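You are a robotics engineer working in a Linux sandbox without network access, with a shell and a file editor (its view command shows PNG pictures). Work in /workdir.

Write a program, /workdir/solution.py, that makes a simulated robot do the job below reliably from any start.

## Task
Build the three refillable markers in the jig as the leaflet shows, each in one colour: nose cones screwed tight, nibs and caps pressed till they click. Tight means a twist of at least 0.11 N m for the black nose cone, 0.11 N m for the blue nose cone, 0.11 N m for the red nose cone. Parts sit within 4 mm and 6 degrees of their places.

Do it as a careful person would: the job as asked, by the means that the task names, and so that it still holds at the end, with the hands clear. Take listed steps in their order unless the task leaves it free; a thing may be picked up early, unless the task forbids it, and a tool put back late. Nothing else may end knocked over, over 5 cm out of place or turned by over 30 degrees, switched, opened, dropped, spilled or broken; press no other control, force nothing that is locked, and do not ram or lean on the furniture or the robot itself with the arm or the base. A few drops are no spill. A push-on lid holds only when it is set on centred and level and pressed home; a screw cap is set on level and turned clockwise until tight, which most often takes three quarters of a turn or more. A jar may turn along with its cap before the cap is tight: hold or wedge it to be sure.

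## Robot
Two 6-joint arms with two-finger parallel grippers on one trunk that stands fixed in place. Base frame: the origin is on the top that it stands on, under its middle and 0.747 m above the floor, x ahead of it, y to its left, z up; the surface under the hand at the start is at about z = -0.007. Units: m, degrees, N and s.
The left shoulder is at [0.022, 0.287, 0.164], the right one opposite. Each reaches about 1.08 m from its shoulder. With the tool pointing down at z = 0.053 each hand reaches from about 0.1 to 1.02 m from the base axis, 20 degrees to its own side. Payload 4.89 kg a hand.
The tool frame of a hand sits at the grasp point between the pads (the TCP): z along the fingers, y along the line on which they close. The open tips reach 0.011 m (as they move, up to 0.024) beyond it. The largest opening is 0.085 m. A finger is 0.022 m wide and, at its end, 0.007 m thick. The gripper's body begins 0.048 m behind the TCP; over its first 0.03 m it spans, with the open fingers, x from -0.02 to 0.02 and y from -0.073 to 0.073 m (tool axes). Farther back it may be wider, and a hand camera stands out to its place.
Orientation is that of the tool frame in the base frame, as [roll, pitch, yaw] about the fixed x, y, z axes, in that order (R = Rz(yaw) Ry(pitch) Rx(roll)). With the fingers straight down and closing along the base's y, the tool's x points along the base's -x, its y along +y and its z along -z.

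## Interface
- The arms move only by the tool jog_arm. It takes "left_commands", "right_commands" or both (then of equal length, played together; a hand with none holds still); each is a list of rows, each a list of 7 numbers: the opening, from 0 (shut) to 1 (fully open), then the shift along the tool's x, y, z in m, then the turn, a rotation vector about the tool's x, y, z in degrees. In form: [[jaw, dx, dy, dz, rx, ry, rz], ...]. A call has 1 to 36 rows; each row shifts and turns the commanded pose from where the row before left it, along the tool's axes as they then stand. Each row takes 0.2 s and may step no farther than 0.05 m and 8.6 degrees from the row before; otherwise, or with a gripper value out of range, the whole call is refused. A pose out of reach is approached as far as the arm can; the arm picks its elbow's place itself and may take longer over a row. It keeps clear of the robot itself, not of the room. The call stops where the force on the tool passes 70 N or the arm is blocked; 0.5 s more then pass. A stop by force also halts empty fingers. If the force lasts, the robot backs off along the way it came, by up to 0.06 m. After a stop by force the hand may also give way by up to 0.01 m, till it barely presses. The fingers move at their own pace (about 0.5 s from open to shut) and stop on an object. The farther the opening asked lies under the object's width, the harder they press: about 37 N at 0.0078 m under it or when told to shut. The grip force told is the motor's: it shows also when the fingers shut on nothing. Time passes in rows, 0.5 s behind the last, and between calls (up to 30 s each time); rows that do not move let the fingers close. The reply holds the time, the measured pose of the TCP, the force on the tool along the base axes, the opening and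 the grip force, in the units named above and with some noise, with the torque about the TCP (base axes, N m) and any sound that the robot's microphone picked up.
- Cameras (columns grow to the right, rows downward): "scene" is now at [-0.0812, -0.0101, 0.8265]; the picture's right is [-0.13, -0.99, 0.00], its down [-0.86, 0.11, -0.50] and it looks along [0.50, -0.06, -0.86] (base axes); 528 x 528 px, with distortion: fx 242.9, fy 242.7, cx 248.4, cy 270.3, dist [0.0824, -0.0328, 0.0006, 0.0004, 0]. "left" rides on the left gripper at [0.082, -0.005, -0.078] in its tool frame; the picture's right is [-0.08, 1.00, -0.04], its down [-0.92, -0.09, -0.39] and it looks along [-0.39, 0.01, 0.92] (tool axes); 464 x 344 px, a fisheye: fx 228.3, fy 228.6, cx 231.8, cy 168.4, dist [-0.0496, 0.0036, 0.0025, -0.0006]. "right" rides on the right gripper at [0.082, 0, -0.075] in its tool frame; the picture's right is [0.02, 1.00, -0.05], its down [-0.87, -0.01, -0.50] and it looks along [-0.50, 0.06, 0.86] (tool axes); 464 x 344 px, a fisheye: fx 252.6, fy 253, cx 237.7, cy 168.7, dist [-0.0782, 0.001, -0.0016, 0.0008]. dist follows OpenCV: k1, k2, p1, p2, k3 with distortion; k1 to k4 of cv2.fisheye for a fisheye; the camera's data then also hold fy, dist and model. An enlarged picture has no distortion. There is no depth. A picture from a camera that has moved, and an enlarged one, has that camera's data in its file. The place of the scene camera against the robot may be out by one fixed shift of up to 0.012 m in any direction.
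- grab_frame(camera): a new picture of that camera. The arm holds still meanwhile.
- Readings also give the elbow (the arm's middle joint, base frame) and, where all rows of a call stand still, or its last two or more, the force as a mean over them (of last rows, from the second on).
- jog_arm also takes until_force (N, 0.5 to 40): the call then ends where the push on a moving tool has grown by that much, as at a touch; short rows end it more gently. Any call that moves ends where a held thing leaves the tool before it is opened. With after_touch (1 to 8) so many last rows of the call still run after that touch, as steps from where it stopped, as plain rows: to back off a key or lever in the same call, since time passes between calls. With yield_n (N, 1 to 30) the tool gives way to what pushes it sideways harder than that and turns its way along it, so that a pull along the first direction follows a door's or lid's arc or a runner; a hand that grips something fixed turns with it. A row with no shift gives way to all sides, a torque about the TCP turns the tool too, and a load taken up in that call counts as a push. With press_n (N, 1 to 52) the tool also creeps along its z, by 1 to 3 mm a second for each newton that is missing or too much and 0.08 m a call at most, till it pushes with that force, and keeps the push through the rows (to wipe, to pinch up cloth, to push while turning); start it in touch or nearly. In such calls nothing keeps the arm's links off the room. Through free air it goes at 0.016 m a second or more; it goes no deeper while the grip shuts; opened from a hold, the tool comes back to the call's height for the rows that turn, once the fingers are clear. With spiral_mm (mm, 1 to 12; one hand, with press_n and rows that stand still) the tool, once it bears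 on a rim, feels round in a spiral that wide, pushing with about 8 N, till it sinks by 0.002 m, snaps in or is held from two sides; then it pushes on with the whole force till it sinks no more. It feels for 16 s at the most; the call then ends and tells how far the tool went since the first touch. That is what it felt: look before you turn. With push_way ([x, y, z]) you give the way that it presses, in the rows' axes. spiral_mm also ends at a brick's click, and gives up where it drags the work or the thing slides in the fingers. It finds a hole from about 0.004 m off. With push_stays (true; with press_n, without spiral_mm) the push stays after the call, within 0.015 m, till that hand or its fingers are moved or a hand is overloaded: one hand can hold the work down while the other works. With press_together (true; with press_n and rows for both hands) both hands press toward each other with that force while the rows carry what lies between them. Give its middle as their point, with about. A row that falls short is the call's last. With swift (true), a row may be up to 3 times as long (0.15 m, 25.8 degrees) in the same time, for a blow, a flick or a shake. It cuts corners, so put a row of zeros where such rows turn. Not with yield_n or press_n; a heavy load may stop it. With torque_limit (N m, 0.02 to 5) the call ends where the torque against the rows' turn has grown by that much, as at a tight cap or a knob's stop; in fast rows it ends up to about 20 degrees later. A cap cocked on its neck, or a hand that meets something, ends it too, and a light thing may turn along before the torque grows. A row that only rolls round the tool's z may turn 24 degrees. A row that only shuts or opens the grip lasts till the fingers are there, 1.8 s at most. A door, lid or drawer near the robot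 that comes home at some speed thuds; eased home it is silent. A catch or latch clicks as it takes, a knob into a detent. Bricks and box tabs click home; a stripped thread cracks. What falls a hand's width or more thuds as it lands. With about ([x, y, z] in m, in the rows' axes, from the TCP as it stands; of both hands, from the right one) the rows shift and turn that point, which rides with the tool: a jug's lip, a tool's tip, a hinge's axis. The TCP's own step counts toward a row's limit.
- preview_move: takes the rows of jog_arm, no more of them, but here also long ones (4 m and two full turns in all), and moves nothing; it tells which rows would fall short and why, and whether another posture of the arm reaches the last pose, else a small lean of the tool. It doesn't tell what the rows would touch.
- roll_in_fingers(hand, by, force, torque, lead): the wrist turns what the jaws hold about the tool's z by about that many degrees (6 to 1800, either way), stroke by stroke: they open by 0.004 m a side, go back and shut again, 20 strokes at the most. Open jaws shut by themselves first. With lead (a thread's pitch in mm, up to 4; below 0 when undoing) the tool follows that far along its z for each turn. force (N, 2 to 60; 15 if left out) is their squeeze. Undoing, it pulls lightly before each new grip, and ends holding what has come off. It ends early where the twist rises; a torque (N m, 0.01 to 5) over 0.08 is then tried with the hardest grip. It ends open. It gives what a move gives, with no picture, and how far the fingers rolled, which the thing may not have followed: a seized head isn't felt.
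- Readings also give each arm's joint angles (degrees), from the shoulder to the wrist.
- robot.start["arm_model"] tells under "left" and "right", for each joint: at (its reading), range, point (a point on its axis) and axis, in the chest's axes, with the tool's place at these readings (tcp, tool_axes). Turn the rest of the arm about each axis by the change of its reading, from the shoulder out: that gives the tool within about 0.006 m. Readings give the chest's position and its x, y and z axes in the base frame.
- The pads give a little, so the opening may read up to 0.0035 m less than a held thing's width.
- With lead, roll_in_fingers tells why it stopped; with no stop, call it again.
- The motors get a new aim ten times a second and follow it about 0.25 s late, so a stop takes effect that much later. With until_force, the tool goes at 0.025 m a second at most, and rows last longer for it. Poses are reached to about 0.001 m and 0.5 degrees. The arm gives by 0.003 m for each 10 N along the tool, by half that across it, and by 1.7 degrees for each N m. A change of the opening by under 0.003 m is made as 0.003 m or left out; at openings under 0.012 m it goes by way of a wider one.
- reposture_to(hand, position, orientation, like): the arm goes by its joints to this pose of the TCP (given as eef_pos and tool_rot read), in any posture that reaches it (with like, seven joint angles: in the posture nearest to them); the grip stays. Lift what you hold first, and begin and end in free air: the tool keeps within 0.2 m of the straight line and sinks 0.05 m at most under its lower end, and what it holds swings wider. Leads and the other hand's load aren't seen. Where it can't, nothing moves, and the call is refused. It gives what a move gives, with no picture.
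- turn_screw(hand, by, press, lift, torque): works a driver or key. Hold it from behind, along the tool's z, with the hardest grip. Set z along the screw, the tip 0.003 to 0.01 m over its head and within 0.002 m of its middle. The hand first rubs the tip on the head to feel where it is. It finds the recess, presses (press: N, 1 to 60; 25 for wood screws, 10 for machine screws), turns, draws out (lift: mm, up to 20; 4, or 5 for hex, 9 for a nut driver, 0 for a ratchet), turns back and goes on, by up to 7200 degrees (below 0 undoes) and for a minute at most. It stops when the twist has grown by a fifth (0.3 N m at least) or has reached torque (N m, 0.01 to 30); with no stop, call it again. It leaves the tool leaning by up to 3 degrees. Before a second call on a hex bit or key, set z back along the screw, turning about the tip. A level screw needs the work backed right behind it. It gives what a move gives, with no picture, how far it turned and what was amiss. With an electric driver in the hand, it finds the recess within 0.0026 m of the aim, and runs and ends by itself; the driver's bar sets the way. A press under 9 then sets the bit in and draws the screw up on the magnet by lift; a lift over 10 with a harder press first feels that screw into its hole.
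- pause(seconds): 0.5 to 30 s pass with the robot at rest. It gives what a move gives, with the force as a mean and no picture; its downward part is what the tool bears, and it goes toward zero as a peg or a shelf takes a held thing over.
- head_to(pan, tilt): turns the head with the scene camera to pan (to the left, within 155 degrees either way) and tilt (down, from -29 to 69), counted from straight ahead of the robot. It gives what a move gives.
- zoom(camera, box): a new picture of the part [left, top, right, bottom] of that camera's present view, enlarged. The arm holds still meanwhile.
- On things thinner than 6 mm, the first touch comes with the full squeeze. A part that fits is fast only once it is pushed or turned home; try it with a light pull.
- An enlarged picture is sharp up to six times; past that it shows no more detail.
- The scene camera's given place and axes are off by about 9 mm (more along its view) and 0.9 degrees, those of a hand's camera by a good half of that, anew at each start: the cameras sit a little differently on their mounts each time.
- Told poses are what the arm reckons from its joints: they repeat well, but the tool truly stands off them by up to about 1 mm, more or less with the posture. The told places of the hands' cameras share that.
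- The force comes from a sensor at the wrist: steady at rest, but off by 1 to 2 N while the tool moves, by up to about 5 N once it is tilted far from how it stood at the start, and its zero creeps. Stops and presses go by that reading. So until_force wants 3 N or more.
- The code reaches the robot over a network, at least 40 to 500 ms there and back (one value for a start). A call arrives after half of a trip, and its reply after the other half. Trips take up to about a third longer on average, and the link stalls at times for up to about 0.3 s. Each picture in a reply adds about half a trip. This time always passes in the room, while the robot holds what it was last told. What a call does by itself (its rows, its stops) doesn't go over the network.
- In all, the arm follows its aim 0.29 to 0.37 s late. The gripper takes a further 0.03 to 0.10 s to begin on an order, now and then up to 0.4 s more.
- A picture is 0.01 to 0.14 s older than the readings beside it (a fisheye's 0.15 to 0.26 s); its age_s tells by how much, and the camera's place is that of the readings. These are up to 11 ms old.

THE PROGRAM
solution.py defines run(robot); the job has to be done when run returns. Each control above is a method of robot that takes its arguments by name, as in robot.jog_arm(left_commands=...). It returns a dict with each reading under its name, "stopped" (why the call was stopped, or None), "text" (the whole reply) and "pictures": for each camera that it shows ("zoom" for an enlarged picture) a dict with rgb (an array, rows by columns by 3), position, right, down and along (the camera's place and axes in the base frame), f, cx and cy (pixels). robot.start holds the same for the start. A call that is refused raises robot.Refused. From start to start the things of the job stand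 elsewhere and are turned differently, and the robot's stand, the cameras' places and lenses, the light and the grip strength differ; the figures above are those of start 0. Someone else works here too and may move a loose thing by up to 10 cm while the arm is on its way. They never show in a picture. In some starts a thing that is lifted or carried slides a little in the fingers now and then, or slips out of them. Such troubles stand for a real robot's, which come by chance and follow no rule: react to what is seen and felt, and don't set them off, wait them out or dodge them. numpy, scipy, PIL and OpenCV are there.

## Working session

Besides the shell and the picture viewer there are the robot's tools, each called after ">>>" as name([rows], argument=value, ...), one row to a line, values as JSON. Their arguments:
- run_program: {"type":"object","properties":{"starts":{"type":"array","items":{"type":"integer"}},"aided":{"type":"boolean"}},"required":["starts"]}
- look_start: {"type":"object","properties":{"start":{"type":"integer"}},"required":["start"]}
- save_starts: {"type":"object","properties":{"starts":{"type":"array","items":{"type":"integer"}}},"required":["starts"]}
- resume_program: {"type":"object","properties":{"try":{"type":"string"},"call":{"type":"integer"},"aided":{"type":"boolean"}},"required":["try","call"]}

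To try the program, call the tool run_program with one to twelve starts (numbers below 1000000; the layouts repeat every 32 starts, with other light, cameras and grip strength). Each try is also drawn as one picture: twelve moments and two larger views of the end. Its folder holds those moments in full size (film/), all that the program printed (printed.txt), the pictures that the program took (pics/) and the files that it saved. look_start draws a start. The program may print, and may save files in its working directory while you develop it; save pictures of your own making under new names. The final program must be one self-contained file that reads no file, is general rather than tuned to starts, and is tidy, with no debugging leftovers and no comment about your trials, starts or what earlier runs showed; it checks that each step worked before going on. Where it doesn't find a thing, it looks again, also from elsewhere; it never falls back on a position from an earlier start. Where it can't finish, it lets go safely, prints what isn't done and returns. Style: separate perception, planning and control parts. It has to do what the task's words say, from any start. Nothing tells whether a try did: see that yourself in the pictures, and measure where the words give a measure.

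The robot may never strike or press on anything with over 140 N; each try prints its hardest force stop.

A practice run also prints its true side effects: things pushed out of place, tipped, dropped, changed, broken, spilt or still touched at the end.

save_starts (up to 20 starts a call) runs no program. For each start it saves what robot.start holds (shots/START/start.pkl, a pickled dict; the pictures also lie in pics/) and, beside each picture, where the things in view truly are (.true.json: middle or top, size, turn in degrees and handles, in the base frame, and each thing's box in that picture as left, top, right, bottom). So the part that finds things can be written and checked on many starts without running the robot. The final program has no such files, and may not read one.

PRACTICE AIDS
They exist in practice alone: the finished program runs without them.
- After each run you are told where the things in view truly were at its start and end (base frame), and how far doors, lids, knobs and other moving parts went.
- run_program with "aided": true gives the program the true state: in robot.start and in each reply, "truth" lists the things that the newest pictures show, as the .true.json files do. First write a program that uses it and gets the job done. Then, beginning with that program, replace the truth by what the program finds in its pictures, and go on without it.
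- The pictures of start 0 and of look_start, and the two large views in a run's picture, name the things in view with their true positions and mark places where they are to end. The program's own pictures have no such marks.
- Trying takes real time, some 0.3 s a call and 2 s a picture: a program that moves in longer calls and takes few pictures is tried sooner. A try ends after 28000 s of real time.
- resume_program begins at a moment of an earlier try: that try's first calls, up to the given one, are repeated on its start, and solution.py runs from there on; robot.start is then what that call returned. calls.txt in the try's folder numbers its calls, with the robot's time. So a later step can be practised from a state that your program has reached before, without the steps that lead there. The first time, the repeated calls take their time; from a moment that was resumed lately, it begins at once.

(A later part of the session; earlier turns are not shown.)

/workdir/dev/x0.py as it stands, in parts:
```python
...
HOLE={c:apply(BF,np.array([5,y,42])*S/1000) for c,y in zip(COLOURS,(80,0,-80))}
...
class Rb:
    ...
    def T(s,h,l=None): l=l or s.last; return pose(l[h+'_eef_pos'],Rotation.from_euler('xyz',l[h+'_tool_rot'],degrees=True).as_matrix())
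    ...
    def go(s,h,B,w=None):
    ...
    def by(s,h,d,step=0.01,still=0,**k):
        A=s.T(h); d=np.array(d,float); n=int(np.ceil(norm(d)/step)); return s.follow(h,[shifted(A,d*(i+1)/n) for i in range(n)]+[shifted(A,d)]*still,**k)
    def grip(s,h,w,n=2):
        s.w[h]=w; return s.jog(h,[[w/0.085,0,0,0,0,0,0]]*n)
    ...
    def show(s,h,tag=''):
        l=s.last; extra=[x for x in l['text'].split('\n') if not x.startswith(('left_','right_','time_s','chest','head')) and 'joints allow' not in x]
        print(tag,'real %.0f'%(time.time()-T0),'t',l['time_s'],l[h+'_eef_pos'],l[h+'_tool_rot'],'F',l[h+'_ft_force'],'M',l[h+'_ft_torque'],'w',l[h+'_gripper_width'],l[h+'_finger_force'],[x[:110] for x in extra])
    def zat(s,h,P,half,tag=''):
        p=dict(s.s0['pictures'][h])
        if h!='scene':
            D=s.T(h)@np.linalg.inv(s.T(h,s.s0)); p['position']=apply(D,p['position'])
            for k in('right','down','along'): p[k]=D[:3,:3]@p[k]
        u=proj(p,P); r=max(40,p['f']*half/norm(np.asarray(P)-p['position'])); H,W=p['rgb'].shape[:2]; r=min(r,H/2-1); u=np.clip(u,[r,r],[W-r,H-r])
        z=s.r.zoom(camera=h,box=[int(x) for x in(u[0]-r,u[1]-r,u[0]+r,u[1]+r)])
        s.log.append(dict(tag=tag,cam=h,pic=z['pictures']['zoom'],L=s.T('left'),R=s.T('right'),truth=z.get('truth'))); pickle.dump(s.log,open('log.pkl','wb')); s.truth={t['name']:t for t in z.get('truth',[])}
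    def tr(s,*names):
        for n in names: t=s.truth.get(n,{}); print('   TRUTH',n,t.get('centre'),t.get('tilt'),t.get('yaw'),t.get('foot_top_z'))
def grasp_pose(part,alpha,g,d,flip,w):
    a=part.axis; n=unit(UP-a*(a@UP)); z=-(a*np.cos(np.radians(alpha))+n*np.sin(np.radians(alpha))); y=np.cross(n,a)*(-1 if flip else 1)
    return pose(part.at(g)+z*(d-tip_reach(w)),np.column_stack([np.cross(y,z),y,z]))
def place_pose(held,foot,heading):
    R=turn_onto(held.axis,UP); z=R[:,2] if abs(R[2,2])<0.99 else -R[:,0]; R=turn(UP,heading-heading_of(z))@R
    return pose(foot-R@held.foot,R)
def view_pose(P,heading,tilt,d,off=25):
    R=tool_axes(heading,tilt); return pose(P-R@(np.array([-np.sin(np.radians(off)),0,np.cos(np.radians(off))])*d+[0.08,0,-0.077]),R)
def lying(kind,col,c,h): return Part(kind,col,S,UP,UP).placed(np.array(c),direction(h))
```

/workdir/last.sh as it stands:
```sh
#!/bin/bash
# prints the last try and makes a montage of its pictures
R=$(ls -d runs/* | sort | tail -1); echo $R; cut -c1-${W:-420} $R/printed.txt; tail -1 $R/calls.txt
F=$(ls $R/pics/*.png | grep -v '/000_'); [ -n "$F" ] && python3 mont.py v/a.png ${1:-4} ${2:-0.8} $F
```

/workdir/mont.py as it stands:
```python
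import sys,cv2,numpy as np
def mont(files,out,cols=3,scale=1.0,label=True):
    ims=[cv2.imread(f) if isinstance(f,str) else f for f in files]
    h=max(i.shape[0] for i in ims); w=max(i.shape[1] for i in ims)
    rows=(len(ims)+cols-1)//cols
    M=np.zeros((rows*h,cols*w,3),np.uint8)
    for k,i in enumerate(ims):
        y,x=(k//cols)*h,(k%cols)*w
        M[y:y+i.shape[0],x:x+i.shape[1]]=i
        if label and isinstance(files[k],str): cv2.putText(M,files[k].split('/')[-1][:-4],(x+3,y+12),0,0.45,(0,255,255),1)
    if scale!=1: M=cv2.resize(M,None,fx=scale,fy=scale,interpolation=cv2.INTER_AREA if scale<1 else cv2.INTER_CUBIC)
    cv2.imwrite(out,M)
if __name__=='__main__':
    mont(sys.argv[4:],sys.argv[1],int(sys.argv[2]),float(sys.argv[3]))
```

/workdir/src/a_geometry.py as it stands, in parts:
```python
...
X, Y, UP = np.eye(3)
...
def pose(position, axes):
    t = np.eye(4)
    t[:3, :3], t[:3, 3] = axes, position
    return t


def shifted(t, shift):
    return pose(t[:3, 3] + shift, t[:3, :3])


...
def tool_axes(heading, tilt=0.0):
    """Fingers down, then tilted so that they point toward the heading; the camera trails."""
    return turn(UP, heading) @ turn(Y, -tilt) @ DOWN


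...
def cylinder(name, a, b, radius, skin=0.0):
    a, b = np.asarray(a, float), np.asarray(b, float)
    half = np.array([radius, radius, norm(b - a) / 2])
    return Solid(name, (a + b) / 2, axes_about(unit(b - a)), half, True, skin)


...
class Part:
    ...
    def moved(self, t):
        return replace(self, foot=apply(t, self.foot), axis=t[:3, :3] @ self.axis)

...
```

```bash
cd /workdir; cat > dev/e7.py <<'E'
def run(robot):
    b=Rb(robot); H=HOLE['red']*[1,1,0]+[0.0005,-0.0002,0]
    b.extra=[cylinder('m',H,H+UP*0.10,0.015)]
    h='left'; b.show(h,'start'); b.grip(h,0)
    b.by(h,-UP*0.04,step=0.005,until_force=4); b.show(h,'touch')
    b.by(h,-UP*0.02,step=0.002,until_force=25); b.show(h,'press')
    b.by(h,UP*0.04); 
    b.go(h,view_pose(H+UP*0.115,-50,20,0.24,50),0.085); b.zat(h,H+UP*0.11,0.04); b.tr('red ink cartridge','red barrel')
    h='right'
    p=lying('cone','red',[0.4125,-0.2337,0.0157],211.5)
    G=grasp_pose(p,60,0.018,0.006,False,0.028)
    b.go(h,shifted(G,UP*0.05),0.04); b.by(h,-UP*0.05,step=0.005,until_force=4); b.show(h,'down'); print(G[:3,3]); b.grip(h,0); b.show(h,'grip'); b.by(h,UP*0.05); b.show(h,'up')
    held=p.moved(np.linalg.inv(G)); P=place_pose(held,H+UP*0.122,50)
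    b.go(h,shifted(P,UP*0.03)); b.by(h,-UP*0.03,still=2); b.show(h,'hover'); print(held.moved(b.T(h)).centre)
    b.zat(h,H+UP*0.12,0.04); b.zat('left',H+UP*0.12,0.04); b.tr('red nose cone','red barrel')
    b.by(h,-UP*0.03,step=0.002,until_force=4); b.show(h,'touch');  print(held.moved(b.T(h)).foot)
    b.zat(h,H+UP*0.12,0.04); b.zat('left',H+UP*0.12,0.04); b.tr('red nose cone','red barrel')
    b.by(h,-UP*0.01,step=0.002,until_force=10); b.show(h,'press');  print(held.moved(b.T(h)).foot)
    b.grip(h,0.045); b.by(h,-b.T(h)[:3,2]*0.05); b.zat('left',H+UP*0.12,0.04); b.tr('red nose cone','red barrel')
    G=pose(H+UP*(0.104+0.005+0.024),tool_axes(10))
    b.go(h,shifted(G,UP*0.05)); b.by(h,-UP*0.05); b.show(h,'on cone')
    b.last=robot.roll_in_fingers(hand=h,by=720,force=20,torque=0.13,lead=2); b.show(h,'roll'); print(b.last['text'][-600:])
    b.zat('left',H+UP*0.12,0.04); b.tr('red nose cone','red barrel')
E
cat src/a_geometry.py src/c_planning.py dev/x0.py dev/e7.py > solution.py
```

```text
(no output)
```

>>> resume_program(try="runs/009_start0", call=47, aided=true)

```text
start 0: the program crashed; ended at 134 s after 12 calls; force stops 1, the hardest at 70 N; side effects: none; picture: runs/010_start0/film.png
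truly, at the start (base frame, m): black barrel middle [0.204, 0.18, 0.021], turned 101.0 degrees; black ink cartridge middle [0.361, 0.148, 0.057], turned -127.0 degrees; blue barrel middle [0.192, 0.24, 0.021], turned 101.0 degrees; blue ink cartridge middle [0.349, 0.209, 0.057], turned 94.0 degrees; red barrel middle [0.216, 0.119, 0.021], turned 101.0 degrees; red ink cartridge middle [0.337, 0.269, 0.057], turned -143.0 degrees; black nose cone middle [0.238, -0.262, 0.016], turned -108.0 degrees; black felt nib middle [0.431, 0.001, 0.006], turned 74.0 degrees; black broad cap middle [0.467, -0.322, 0.015], turned 8.0 degrees; blue nose cone middle [0.317, -0.244, 0.016], turned 50.0 degrees; blue felt nib middle [0.368, -0.418, -0.002], turned 21.0 degrees; blue broad cap middle [0.33, -0.308, 0.015], turned -4.0 degrees; red nose cone middle [0.414, -0.236, 0.016], turned -148.0 degrees; red felt nib middle [0.568, -0.339, -0.002], turned -17.0 degrees; red broad cap middle [0.508, -0.166, 0.015], turned 46.0 degrees; refillable marker leaflet middle [0.552, 0.256, 0.126], turned -80.0 degrees
truly, at the end (base frame, m): black barrel middle [0.204, 0.18, 0.021], turned 101.0 degrees; black ink cartridge middle [0.361, 0.148, 0.057], turned -127.0 degrees; blue barrel middle [0.192, 0.24, 0.021], turned 101.0 degrees; red barrel middle [0.37, -0.113, 0.057], turned 10.0 degrees; red ink cartridge middle [0.37, -0.114, 0.066], turned -143.0 degrees; black nose cone middle [0.242, -0.263, 0.016], turned -19.0 degrees; black felt nib middle [0.432, 0.001, 0.006], turned -13.0 degrees; black broad cap middle [0.467, -0.32, 0.015], turned 82.0 degrees; blue nose cone middle [0.315, -0.243, 0.016], turned 139.0 degrees; blue broad cap middle [0.331, -0.306, 0.015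], turned 70.0 degrees; red nose cone middle [0.414, -0.231, 0.016], turned 133.0 degrees; red felt nib middle [0.568, -0.339, -0.002], turned -17.0 degrees; red broad cap middle [0.506, -0.163, 0.015], turned 128.0 degrees; marker jig middle [0.35, -0.039, 0.022], turned -79.0 degrees; marker parts board middle [0.331, -0.043, 0.014], turned -79.0 degrees; duster middle [0.442, -0.571, 0.012], its own corners [[0.369, -0.632, -0.004], [0.348, -0.533, -0.004], [0.529, -0.496, -0.004], [0.478, -0.684, -0.003]], 30% lying open
start real 45 t 104.1 [0.3706, -0.1131, 0.1673] [179.5, 0.0, 101.1] F [0.2, -0.5, 0.2] M [0.08, 0.04, -0.02] w 0.0347 0.1 []
touch real 49 t 107.9 [0.3709, -0.1142, 0.1438] [179.5, -0.1, 101.1] F [-0.2, 0.2, 0.4] M [-0.03, -0.02, 0.0] w 0.0 29.6 ['stopped in row 7 (left hand): the force on the tool changed by as much as was asked; the commanded pose now li']
press real 54 t 110.7 [0.3714, -0.1148, 0.1404] [179.5, -0.1, 101.1] F [-0.2, -0.2, 2.1] M [0.08, 0.0, -0.01] w 0.0 26.7 ['stopped in row 10 (left hand): the force on the tool changed by as much as was asked; the commanded pose now l']
   TRUTH red ink cartridge [0.37, -0.114, 0.066] 0 -143.0 [0.014, 0.117]
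   TRUTH red barrel [0.37, -0.113, 0.057] 0 10.0 [0.009, 0.105]
down real 67 t 130.2 [0.4051, -0.2377, 0.0479] [-179.6, -30.1, 31.2] F [0.9, 0.0, -0.7] M [0.03, 0.06, 0.06] w 0.0401 0.1 ["right hand out of reach, approached as far as the arm can: row 8 (row 8: the arm would meet the robot's body; "]
[ 0.4059 -0.2378  0.031 ]
grip real 69 t 131.4 [0.4039, -0.2374, 0.053] [-179.4, -30.2, 31.3] F [-0.5, 0.1, 1.9] M [0.04, 0.01, 0.03] w 0.0 28.9 ['stops so far: 1, the hardest at 70 N', 'stopped in row 1 (right hand): the force on the tool passed its limit at 70 N (the readings are from after the']
up real 72 t 133.5 [0.4045, -0.2373, 0.1006] [-179.5, -30.2, 31.2] F [0.4, -0.1, -0.8] M [0.07, -0.02, 0.02] w 0.0 29.8 ['stops so far: 1, the hardest at 70 N']
Traceback (most recent call last):
  File "solution.py", line 579, in run
    b.go(h,shifted(P,UP*0.03)); b.by(h,-UP*0.03,still=2); b.show(h,'hover'); print(held.moved(b.T(h)).centre)
    ~~~~^^^^^^^^^^^^^^^^^^^^^^
  File "solution.py", line 531, in go
    if r is None: raise Exception(f'no route {sp.gap_at([s.T(h),B])} {sp.arm.posture(B)}')
                  ^^^^^^^^^^^^^^^^^^^^^^^^^^^^^^^^^^^^^^^^^^^^^^^^^^^^^^^^^^^^^^^^^^^^^^^^
Exception: no route [ 0.0374 -1.    ] [[  0.3599  -0.1253   0.1788 -48.0874  41.5387  30.7633]]
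```

```bash
cd /workdir; ./last.sh 4 1; tail -22 runs/010*/calls.txt
```

```text
runs/010_start0
start real 45 t 104.1 [0.3706, -0.1131, 0.1673] [179.5, 0.0, 101.1] F [0.2, -0.5, 0.2] M [0.08, 0.04, -0.02] w 0.0347 0.1 []
touch real 49 t 107.9 [0.3709, -0.1142, 0.1438] [179.5, -0.1, 101.1] F [-0.2, 0.2, 0.4] M [-0.03, -0.02, 0.0] w 0.0 29.6 ['stopped in row 7 (left hand): the force on the tool changed by as much as was asked; the commanded pose now li']
press real 54 t 110.7 [0.3714, -0.1148, 0.1404] [179.5, -0.1, 101.1] F [-0.2, -0.2, 2.1] M [0.08, 0.0, -0.01] w 0.0 26.7 ['stopped in row 10 (left hand): the force on the tool changed by as much as was asked; the commanded pose now l']
   TRUTH red ink cartridge [0.37, -0.114, 0.066] 0 -143.0 [0.014, 0.117]
   TRUTH red barrel [0.37, -0.113, 0.057] 0 10.0 [0.009, 0.105]
down real 67 t 130.2 [0.4051, -0.2377, 0.0479] [-179.6, -30.1, 31.2] F [0.9, 0.0, -0.7] M [0.03, 0.06, 0.06] w 0.0401 0.1 ["right hand out of reach, approached as far as the arm can: row 8 (row 8: the arm would meet the robot's body; "]
[ 0.4059 -0.2378  0.031 ]
grip real 69 t 131.4 [0.4039, -0.2374, 0.053] [-179.4, -30.2, 31.3] F [-0.5, 0.1, 1.9] M [0.04, 0.01, 0.03] w 0.0 28.9 ['stops so far: 1, the hardest at 70 N', 'stopped in row 1 (right hand): the force on the tool passed its limit at 70 N (the readings are from after the']
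up real 72 t 133.5 [0.4045, -0.2373, 0.1006] [-179.5, -30.2, 31.2] F [0.4, -0.1, -0.8] M [0.07, -0.02, 0.02] w 0.0 29.8 ['stops so far: 1, the hardest at 70 N']
Traceback (most recent call last):
  File "solution.py", line 579, in run
    b.go(h,shifted(P,UP*0.03)); b.by(h,-UP*0.03,still=2); b.show(h,'hover'); print(held.moved(b.T(h)).centre)
    ~~~~^^^^^^^^^^^^^^^^^^^^^^
  File "solution.py", line 531, in go
    if r is None: raise Exception(f'no route {sp.gap_at([s.T(h),B])} {sp.arm.posture(B)}')
                  ^^^^^^^^^^^^^^^^^^^^^^^^^^^^^^^^^^^^^^^^^^^^^^^^^^^^^^^^^^^^^^^^^^^^^^^^
Exception: no route [ 0.0374 -1.    ] [[  0.3599  -0.1253   0.1788 -48.0874  41.5387  30.7633]]
59 133.5 s jog_arm
38 88.5 s jog_arm
39 90.3 s jog_arm
40 92.2 s jog_arm
41 94.0 s jog_arm
42 96.2 s jog_arm
43 96.5 s zoom
44 99.7 s jog_arm
45 100.0 s zoom
46 102.3 s jog_arm
47 104.1 s jog_arm
48 105.7 s jog_arm
49 107.9 s jog_arm
50 110.7 s jog_arm
51 112.5 s jog_arm
52 115.8 s jog_arm
53 117.4 s jog_arm
54 117.7 s zoom
55 126.0 s jog_arm
56 127.6 s jog_arm
57 130.2 s jog_arm
58 131.4 s jog_arm
59 133.5 s jog_arm
```

View /workdir/v/a.png

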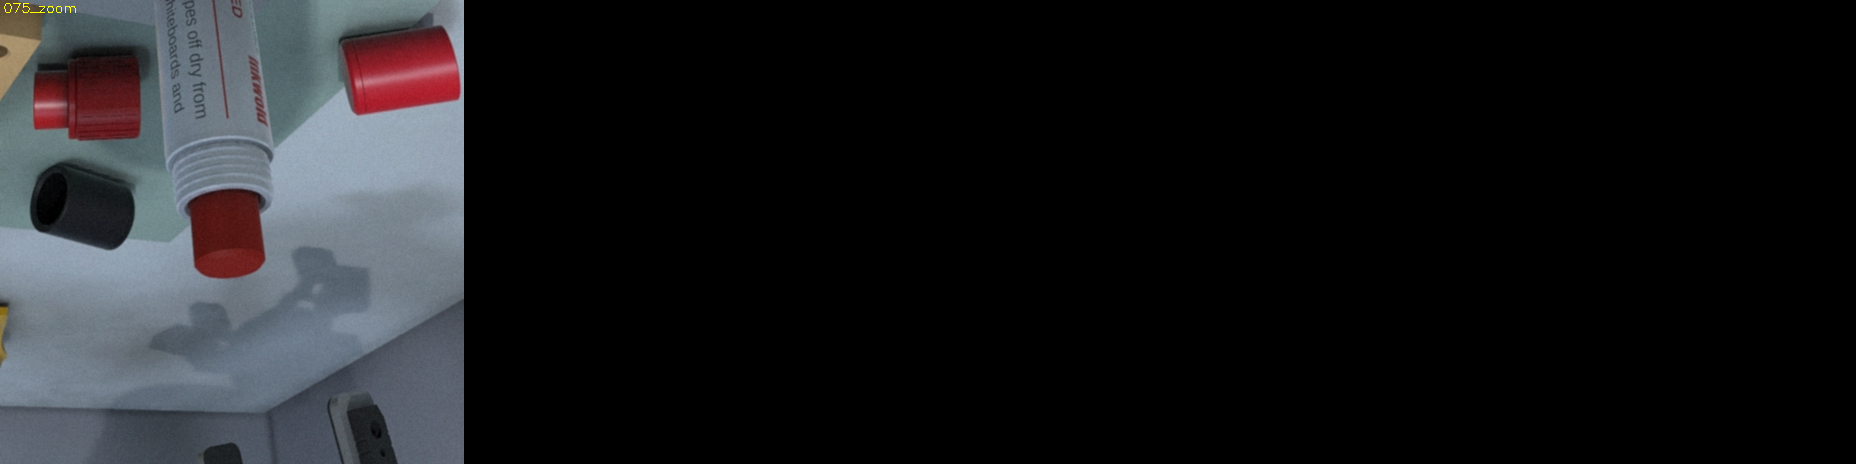

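```bash
cd /workdir && ls && ls dev src runs && cat src/a_geometry.py
```

```text
dev
last.sh
mont.py
pics
runs
shots
solution.py
src
start0
truth_tab.py
v
dev:
base.py
cal0.py
e1.py
e2.py
e3.py
e4.py
e5.py
e6.py
e7.py
ortho.py
x0.py

runs:
003_start0
004_start0
005_start0
006_start0
007_start0
008_start0
009_start0
010_start0

src:
a_geometry.py
c_planning.py
"""Builds three refillable markers in their jig, in the order of the leaflet:
barrels, ink cartridges, nose cones (screwed tight), nibs and caps (pressed till they click).

Parts of this file: geometry and models, perception, planning, control, and the job itself.
Lengths are in metres and angles in degrees, in the robot's base frame unless said otherwise.
"""
import itertools
from dataclasses import dataclass, field, replace
from functools import lru_cache

import cv2
import numpy as np
from scipy import ndimage
from scipy.optimize import least_squares, linear_sum_assignment
from scipy.spatial.transform import Rotation

HANDS = ("left", "right")
OTHER = {"left": "right", "right": "left"}
COLOURS = ("black", "blue", "red")
X, Y, UP = np.eye(3)
DOWN = np.diag([-1.0, 1.0, -1.0])  # the tool's axes with the fingers straight down


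class Trouble(Exception):
    """A step did not work out; it may be tried again."""


# ======================================================================================
# Geometry and models
# ======================================================================================

def norm(v):
    return np.linalg.norm(v, axis=-1)


def unit(v):
    v = np.asarray(v, float)
    return v / np.maximum(norm(v), 1e-12)[..., None]


def turn(axis, degrees):
    """Rotation matrix (or a stack of them) about an axis."""
    x, y, z = unit(axis)
    k = np.array([[0, -z, y], [z, 0, -x], [-y, x, 0]])
    a = np.radians(degrees)[..., None, None]
    return np.eye(3) + np.sin(a) * k + (1 - np.cos(a)) * (k @ k)


def turn_by(vector):
    return Rotation.from_rotvec(vector).as_matrix()


def angle_between(a, b):
    return np.degrees(np.arccos(np.clip(np.sum(unit(a) * unit(b), -1), -1, 1)))


def turn_onto(a, b):
    """The smallest rotation that takes direction a to direction b."""
    axis = np.cross(a, b)
    return turn(axis if norm(axis) > 1e-9 else axes_about(a)[:, 0], angle_between(a, b))


def axes_about(z):
    """Axes with the given z, whose x is level."""
    x = np.cross(UP, z)
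    x = unit(x) if norm(x) > 1e-6 else X
    return np.column_stack([x, np.cross(z, x), z])


def direction(heading, elevation=0.0):
    h, e = np.radians(heading), np.radians(elevation)
    return np.array([np.cos(h) * np.cos(e), np.sin(h) * np.cos(e), np.sin(e)])


def heading_of(v):
    return np.degrees(np.arctan2(v[1], v[0]))


def wrap(degrees):
    return (degrees + 180.0) % 360.0 - 180.0


def pose(position, axes):
    t = np.eye(4)
    t[:3, :3], t[:3, 3] = axes, position
    return t


def shifted(t, shift):
    return pose(t[:3, 3] + shift, t[:3, :3])


def apply(t, points):
    return np.asarray(points) @ t[:3, :3].T + t[:3, 3]


def tool_axes(heading, tilt=0.0):
    """Fingers down, then tilted so that they point toward the heading; the camera trails."""
    return turn(UP, heading) @ turn(Y, -tilt) @ DOWN


@dataclass(eq=False)
class Solid:
    """A box, or a cylinder about its z; its surface is grown by `skin`."""
    name: str
    centre: np.ndarray
    axes: np.ndarray
    half: np.ndarray
    round: bool = False
    skin: float = 0.0

    def distance(self, points):
        p = np.abs((points - self.centre) @ self.axes)
        if self.round:
            d = [np.hypot(p[..., 0], p[..., 1]) - self.half[0], p[..., 2] - self.half[2]]
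        else:
            d = [p[..., i] - self.half[i] for i in range(3)]
        outside = np.sqrt(sum(np.maximum(c, 0) ** 2 for c in d))
        return outside + np.minimum(np.maximum.reduce(d), 0) - self.skin


def box(name, frame, low, high):
    low, high = np.asarray(low, float), np.asarray(high, float)
    return Solid(name, apply(frame, (low + high) / 2), frame[:3, :3], np.abs(high - low) / 2)


def cylinder(name, a, b, radius, skin=0.0):
    a, b = np.asarray(a, float), np.asarray(b, float)
    half = np.array([radius, radius, norm(b - a) / 2])
    return Solid(name, (a + b) / 2, axes_about(unit(b - a)), half, True, skin)


def capsule(name, a, b, radius):
    return cylinder(name, a, b, 0.0, radius)


def gap_to(solids, points, radii=0.0, enough=0.05):
    """Least distance, up to `enough`, of each set of balls (..., n, 3) from the solids."""
    flat = points.reshape(-1, points.shape[-2], 3)
    middle = (flat.min(1) + flat.max(1)) / 2
    reach = (norm(flat - middle[:, None]) + radii).max(1)
    gap = np.full(len(flat), float(enough))
    for solid in solids:
        near = solid.distance(middle) - reach < gap
        if near.any():
            gap[near] = np.minimum(gap[near], (solid.distance(flat[near]) - radii).min(1))
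    return gap.reshape(points.shape[:-2])


# Outlines of the parts at scale 1, as (height, radius) in millimetres from the foot up.
PROFILES = {
    "barrel": [(0, 12.1), (0.7, 12.7), (44, 12.7), (44.1, 13.1), (89, 13.1), (90, 11.3), (100, 11.3)],
    "cartridge": [(0, 7.4), (0.7, 8), (107.3, 8), (108, 7.4)],
    "cone": [(0, 14.1), (0.9, 14.9), (23, 14.9), (23.8, 14.4), (26.9, 14.3), (27, 10.4), (39.6, 10.4), (40, 10)],
    "nib": [(0, 4.1), (1, 5), (25.5, 5), (28.5, 4.6), (31.5, 3.6), (34, 1.3)],
    "cap": [(0, 13.7), (0.4, 14), (39.6, 14), (41, 12.6)],
}


@dataclass(frozen=True, eq=False)
class Part:
    """A turned part of a marker: `foot` is the middle of its lower end, `axis` points to its upper."""
    kind: str
    colour: str
    scale: float
    foot: np.ndarray
    axis: np.ndarray

    @property
    def name(self):
        return f"{self.colour} {self.kind}"

    @property
    def profile(self):
        return np.array(PROFILES[self.kind]) * self.scale / 1000

    @property
    def length(self):
        return self.profile[-1, 0]

    @property
    def radius(self):
        return self.profile[:, 1].max()

    @property
    def centre(self):
        return self.at(self.length / 2)

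    @property
    def top(self):
        return self.at(self.length)

    @property
    def lean(self):
        return angle_between(self.axis, UP)

    def at(self, height):
        return self.foot + np.multiply.outer(height, self.axis)

    def placed(self, centre, axis):
        return replace(self, foot=centre - axis * self.length / 2, axis=axis)

    def moved(self, t):
        return replace(self, foot=apply(t, self.foot), axis=t[:3, :3] @ self.axis)

    def solids(self):
        if self.kind != "cone":
            return [cylinder(self.name, self.foot, self.top, self.radius)]
        shoulder, neck = self.profile[5]
        return [cylinder(self.name, self.foot, self.at(shoulder), self.radius),
                cylinder(self.name, self.foot, self.top, neck)]

    def surface(self):
        """Points spread over the part's side."""
        ring = turn(self.axis, np.arange(0, 360, 30)) @ axes_about(self.axis)[:, 0] * self.radius
        heights = np.linspace(0, self.length, int(self.length / 0.012) + 2)
        return (self.at(heights)[:, None] + ring).reshape(-1, 3)


FULL_OPENING = 0.085
PAD_HALF_WIDTH = 0.011
PAD_LENGTH = 0.0375


def tip_reach(opening):
    """How far the finger tips stand beyond the TCP; the fingers swing on parallel links."""
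    return np.sqrt(0.0575 ** 2 - (opening / 2 - 0.0055) ** 2) - 0.0332


def between(a, b, step):
    a, b = np.asarray(a, float), np.asarray(b, float)
    return np.linspace(a, b, int(np.ceil(norm((b - a)[:3]) / step)) + 1)


def finger_joints(opening):
    """(y, z) of a finger's inner knuckle, outer knuckle and outer elbow in the tool frame."""
    h, tip = opening / 2, tip_reach(opening)
    return (h + 0.0075, tip - 0.046), (h + 0.026, tip - 0.053), (0.059 + 0.24 * h, -0.068 - 0.6 * h)


@lru_cache(maxsize=None)
def hand_balls(opening_mm):
    """The fingers, and the rest of the hand, as balls (x, y, z, radius) in the tool frame."""
    opening = opening_mm / 1000
    h, tip, w = opening / 2, tip_reach(opening), PAD_HALF_WIDTH
    inner, outer, elbow = finger_joints(opening)
    finger = [between((0, y, tip, 0), (w, y, tip, 0), 0.004) for y in (h, h + 0.0075)]
    finger += [between((w, y, tip - 0.004, 0), (w, y, tip - PAD_LENGTH, 0), 0.005) for y in (h, h + 0.0075)]
    finger += [between((x * 0.008, h + 0.0135, tip - 0.006, 0), (x * 0.0135, h + 0.031, tip - 0.049, 0), 0.006)
               for x in (0, 1)]
    finger += [between((0.005, *joint, 0.0068), (x, *joint, 0.0068), 0.009)
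               for joint, x in ((inner, 0.0135), (outer, 0.009))]
    links = [between((0.007, *outer, 0.009), (0.007, *elbow, 0.009), 0.01)[1:],
             between((0.012, *inner, 0.009), (0.012, 0.013, -0.08, 0.009), 0.012)[1:]]
    body = [(0, 0.012, -0.07, 0.023), (0, -0.012, -0.07, 0.023), (0, 0.023, -0.09, 0.024), (0, -0.023, -0.09, 0.024),
            (0, 0, -0.125, 0.043), (0, 0, -0.15, 0.042), (0, 0, -0.18, 0.042),
            (-0.04, 0, -0.1, 0.024), (-0.04, 0, -0.118, 0.024), (0.055, 0, -0.122, 0.014), (0.085, 0, -0.104, 0.03)]
    mirrors = [np.array([sx, sy, 1, 1]) for sx in (1, -1) for sy in (1, -1)]
    finger, links = (np.unique(np.vstack([np.vstack(p) * m for m in mirrors]) + 0.0, axis=0) for p in (finger, links))
    return finger, np.vstack([links, body])


def hand_solids(tool, opening):
    """The hand as boxes and cylinders: what it hides from a camera, and what the other arm avoids."""
    h, tip, w = opening / 2, tip_reach(opening), PAD_HALF_WIDTH
    inner, outer, elbow = finger_joints(opening)
    solids = [box("hand", tool, (-0.02, -0.03, -0.105), (0.02, 0.03, -0.05)),
              box("hand", tool, (-0.02, -0.044, -0.105), (0.02, 0.044, -0.07)),
              box("hand", tool, (-0.054, -0.018, -0.13), (0, 0.018, -0.086)),
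              cylinder("hand", *apply(tool, [(0, 0, -0.102), (0, 0, -0.2)]), 0.039),
              capsule("camera", *apply(tool, [(0.06, 0, -0.118), (0.086, 0, -0.104)]), 0.026)]
    for s in (1, -1):
        solids += [box("finger", tool, (-w, s * h, tip - 0.04), (w, s * (h + 0.0075), tip)),
                   box("finger", tool, (-0.009, s * h, tip - 0.045), (0.009, s * (h + 0.0135), tip - 0.006))]
        for a, b, wide in ((inner, outer, 0.0135), (outer, elbow, 0.0135), (inner, (0.013, -0.08), 0.0195),
                           (elbow, (0.03, -0.088), 0.008)):
            a, b = np.array([0, s * a[0], a[1]]), np.array([0, s * b[0], b[1]])
            along = unit(b - a)
            frame = tool @ pose(a, np.column_stack([X, np.cross(along, X), along]))
            solids.append(box("finger", frame, (-wide, -0.007, -0.007), (wide, 0.007, norm(b - a) + 0.007)))
    return solids


POST = [cylinder("post", (0, 0, -0.02), (0, 0, 0.09), 0.056),
        box("post", np.eye(4), (-0.13, -0.028, 0.075), (0.075, 0.028, 0.12)),
        capsule("post", (-0.005, 0, 0.1), (-0.14, 0, 0.8), 0.03),
        capsule("post", (-0.15, 0, 0.85), (-0.11, 0, 0.85), 0.08)]


class ArmModel:
    """Kinematics of one arm. A posture is the TCP's place with the wrist's pitch, swing and roll."""
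    MOST_SWING = 72.0  # beyond it the wrist comes near to being stretched straight

    def __init__(self, model, chest):
        point, axis = np.array(model["point"]), np.array(model["axis"])
        side = axis[1]
        in_plane = lambda v: norm(v - (v @ side) * side)
        self.base = point[0] + chest
        self.upper, self.fore = in_plane(point[3] - point[1]), in_plane(point[4] - point[3])
        self.shoulder_offset, self.fore_offset, self.offset = (point[[1, 3, 5]] - point[0]) @ side
        self.link = abs((point[6] - point[5]) @ axis[5])
        self.hand = abs((np.array(model["tcp"]) - point[5]) @ axis[6])
        self.range = np.array(model["range"])[[0, 1, 3, 4, 6]] + [4, -4]

    def posture(self, tools):
        """Postures (n, 6) for tool poses (n, 4, 4)."""
        tools = np.reshape(tools, (-1, 4, 4))
        wrist = tools[:, :3, 3] - self.hand * tools[:, :3, 2] - self.base
        heading = np.arctan2(wrist[:, 1], wrist[:, 0]) - np.arcsin(np.minimum(self.offset / norm(wrist[:, :2]), 1))
        m = turn(UP, -np.degrees(heading)) @ tools[:, :3, :3] @ DOWN
        angles = [np.arctan2(m[:, 0, 2], m[:, 2, 2]), -np.arcsin(np.clip(m[:, 1, 2], -1, 1)),
                  np.arctan2(m[:, 1, 0], m[:, 1, 1])]
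        return np.column_stack([tools[:, :3, 3], *np.degrees(angles)])

    def solve(self, postures):
        """For postures (n, 6): the tool poses, the links' ends, and the degrees left to the joints' limits."""
        postures = np.reshape(postures, (-1, 6))
        place, (pitch, swing, roll) = postures[:, :3] - self.base, postures[:, 3:].T
        pitched = turn(Y, pitch)
        swung = pitched @ turn(X, swing)
        hand = pitched[:, :, 0] * self.link - swung[:, :, 2] * self.hand + Y * self.offset
        ahead = np.sqrt(np.maximum(norm(place[:, :2]) ** 2 - hand[:, 1] ** 2, 0))
        heading = np.degrees(np.arctan2(place[:, 1], place[:, 0]) - np.arctan2(hand[:, 1], ahead))
        r, z = ahead - hand[:, 0], place[:, 2] - hand[:, 2]
        bend = np.arccos(np.clip((r * r + z * z - self.upper ** 2 - self.fore ** 2) / (2 * self.upper * self.fore), -1, 1))
        lean = np.arctan2(r, z) - np.arctan2(self.fore * np.sin(bend), self.upper + self.fore * np.cos(bend))
        joints = np.column_stack([heading, np.degrees(lean), np.degrees(bend), np.degrees(lean + bend) - pitch, roll])
        slack = np.minimum(joints - self.range[:, 0], self.range[:, 1] - joints).min(1)
        slack = np.minimum.reduce([slack, self.MOST_SWING - np.abs(swing), np.degrees(bend) - 20])
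        slack[np.minimum(ahead, r + self.link * pitched[:, 0, 0]) < 0.06] = -90
        frame = turn(UP, heading)
        out, side = frame[:, :, 0], frame[:, :, 1]
        tools = np.tile(np.eye(4), (len(postures), 1, 1))
        tools[:, :3, :3], tools[:, :3, 3] = frame @ swung @ turn(UP, roll) @ DOWN, postures[:, :3]
        base = np.broadcast_to(self.base, out.shape)
        elbow = base + self.upper * (out * np.sin(lean)[:, None] + UP * np.cos(lean)[:, None])
        wrist = base + out * r[:, None] + UP * z[:, None]
        link, along = (frame @ pitched)[:, :, 0], tools[:, :3, 2]
        second = wrist + side * self.offset
        third = second + link * self.link
        ends = [(base - UP * 0.16, base + UP * 0.02), (base, base + side * (self.shoulder_offset + 0.015)),
                (base + side * self.shoulder_offset, elbow + side * self.shoulder_offset),
                (elbow + side * (self.shoulder_offset + 0.015), elbow + side * 0.015),
                (elbow + side * self.fore_offset, wrist + side * self.fore_offset),
                (wrist - side * 0.015, second), (second - link * 0.02, third),
                (third - along * 0.02, third + along * 0.06)]
        return tools, np.array(ends).transpose(2, 0, 1, 3), slack

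    RADII = (0.068, 0.068, 0.054, 0.065, 0.044, 0.046, 0.046, 0.046)

    def link_solids(self, ends):
        return [capsule("arm", a, b, radius) for (a, b), radius in zip(ends, self.RADII)]

    def link_balls(self, ends, links):
        """Balls that fill the given links: their middles (n, m, 3) and radii (m)."""
        counts = (4, 4, 12, 4, 12, 5, 4, 3)
        middles = [np.linspace(ends[:, i, 0], ends[:, i, 1], counts[i], axis=1) for i in links]
        return np.concatenate(middles, 1), np.concatenate([[self.RADII[i]] * counts[i] for i in links])

    def self_gap(self, ends, points, radii, links):
        """Least distance of balls (n, m, 3) from the given links of the same postures."""
        gaps = []
        for i in links:
            a, d = ends[:, i, :1], ends[:, i, 1:] - ends[:, i, :1]
            share = np.clip(np.sum((points - a) * d, -1) / np.sum(d * d, -1), 0, 1)
            gaps.append((norm(points - a - share[..., None] * d) - radii).min(1) - self.RADII[i])
        return np.min(gaps, 0)
```

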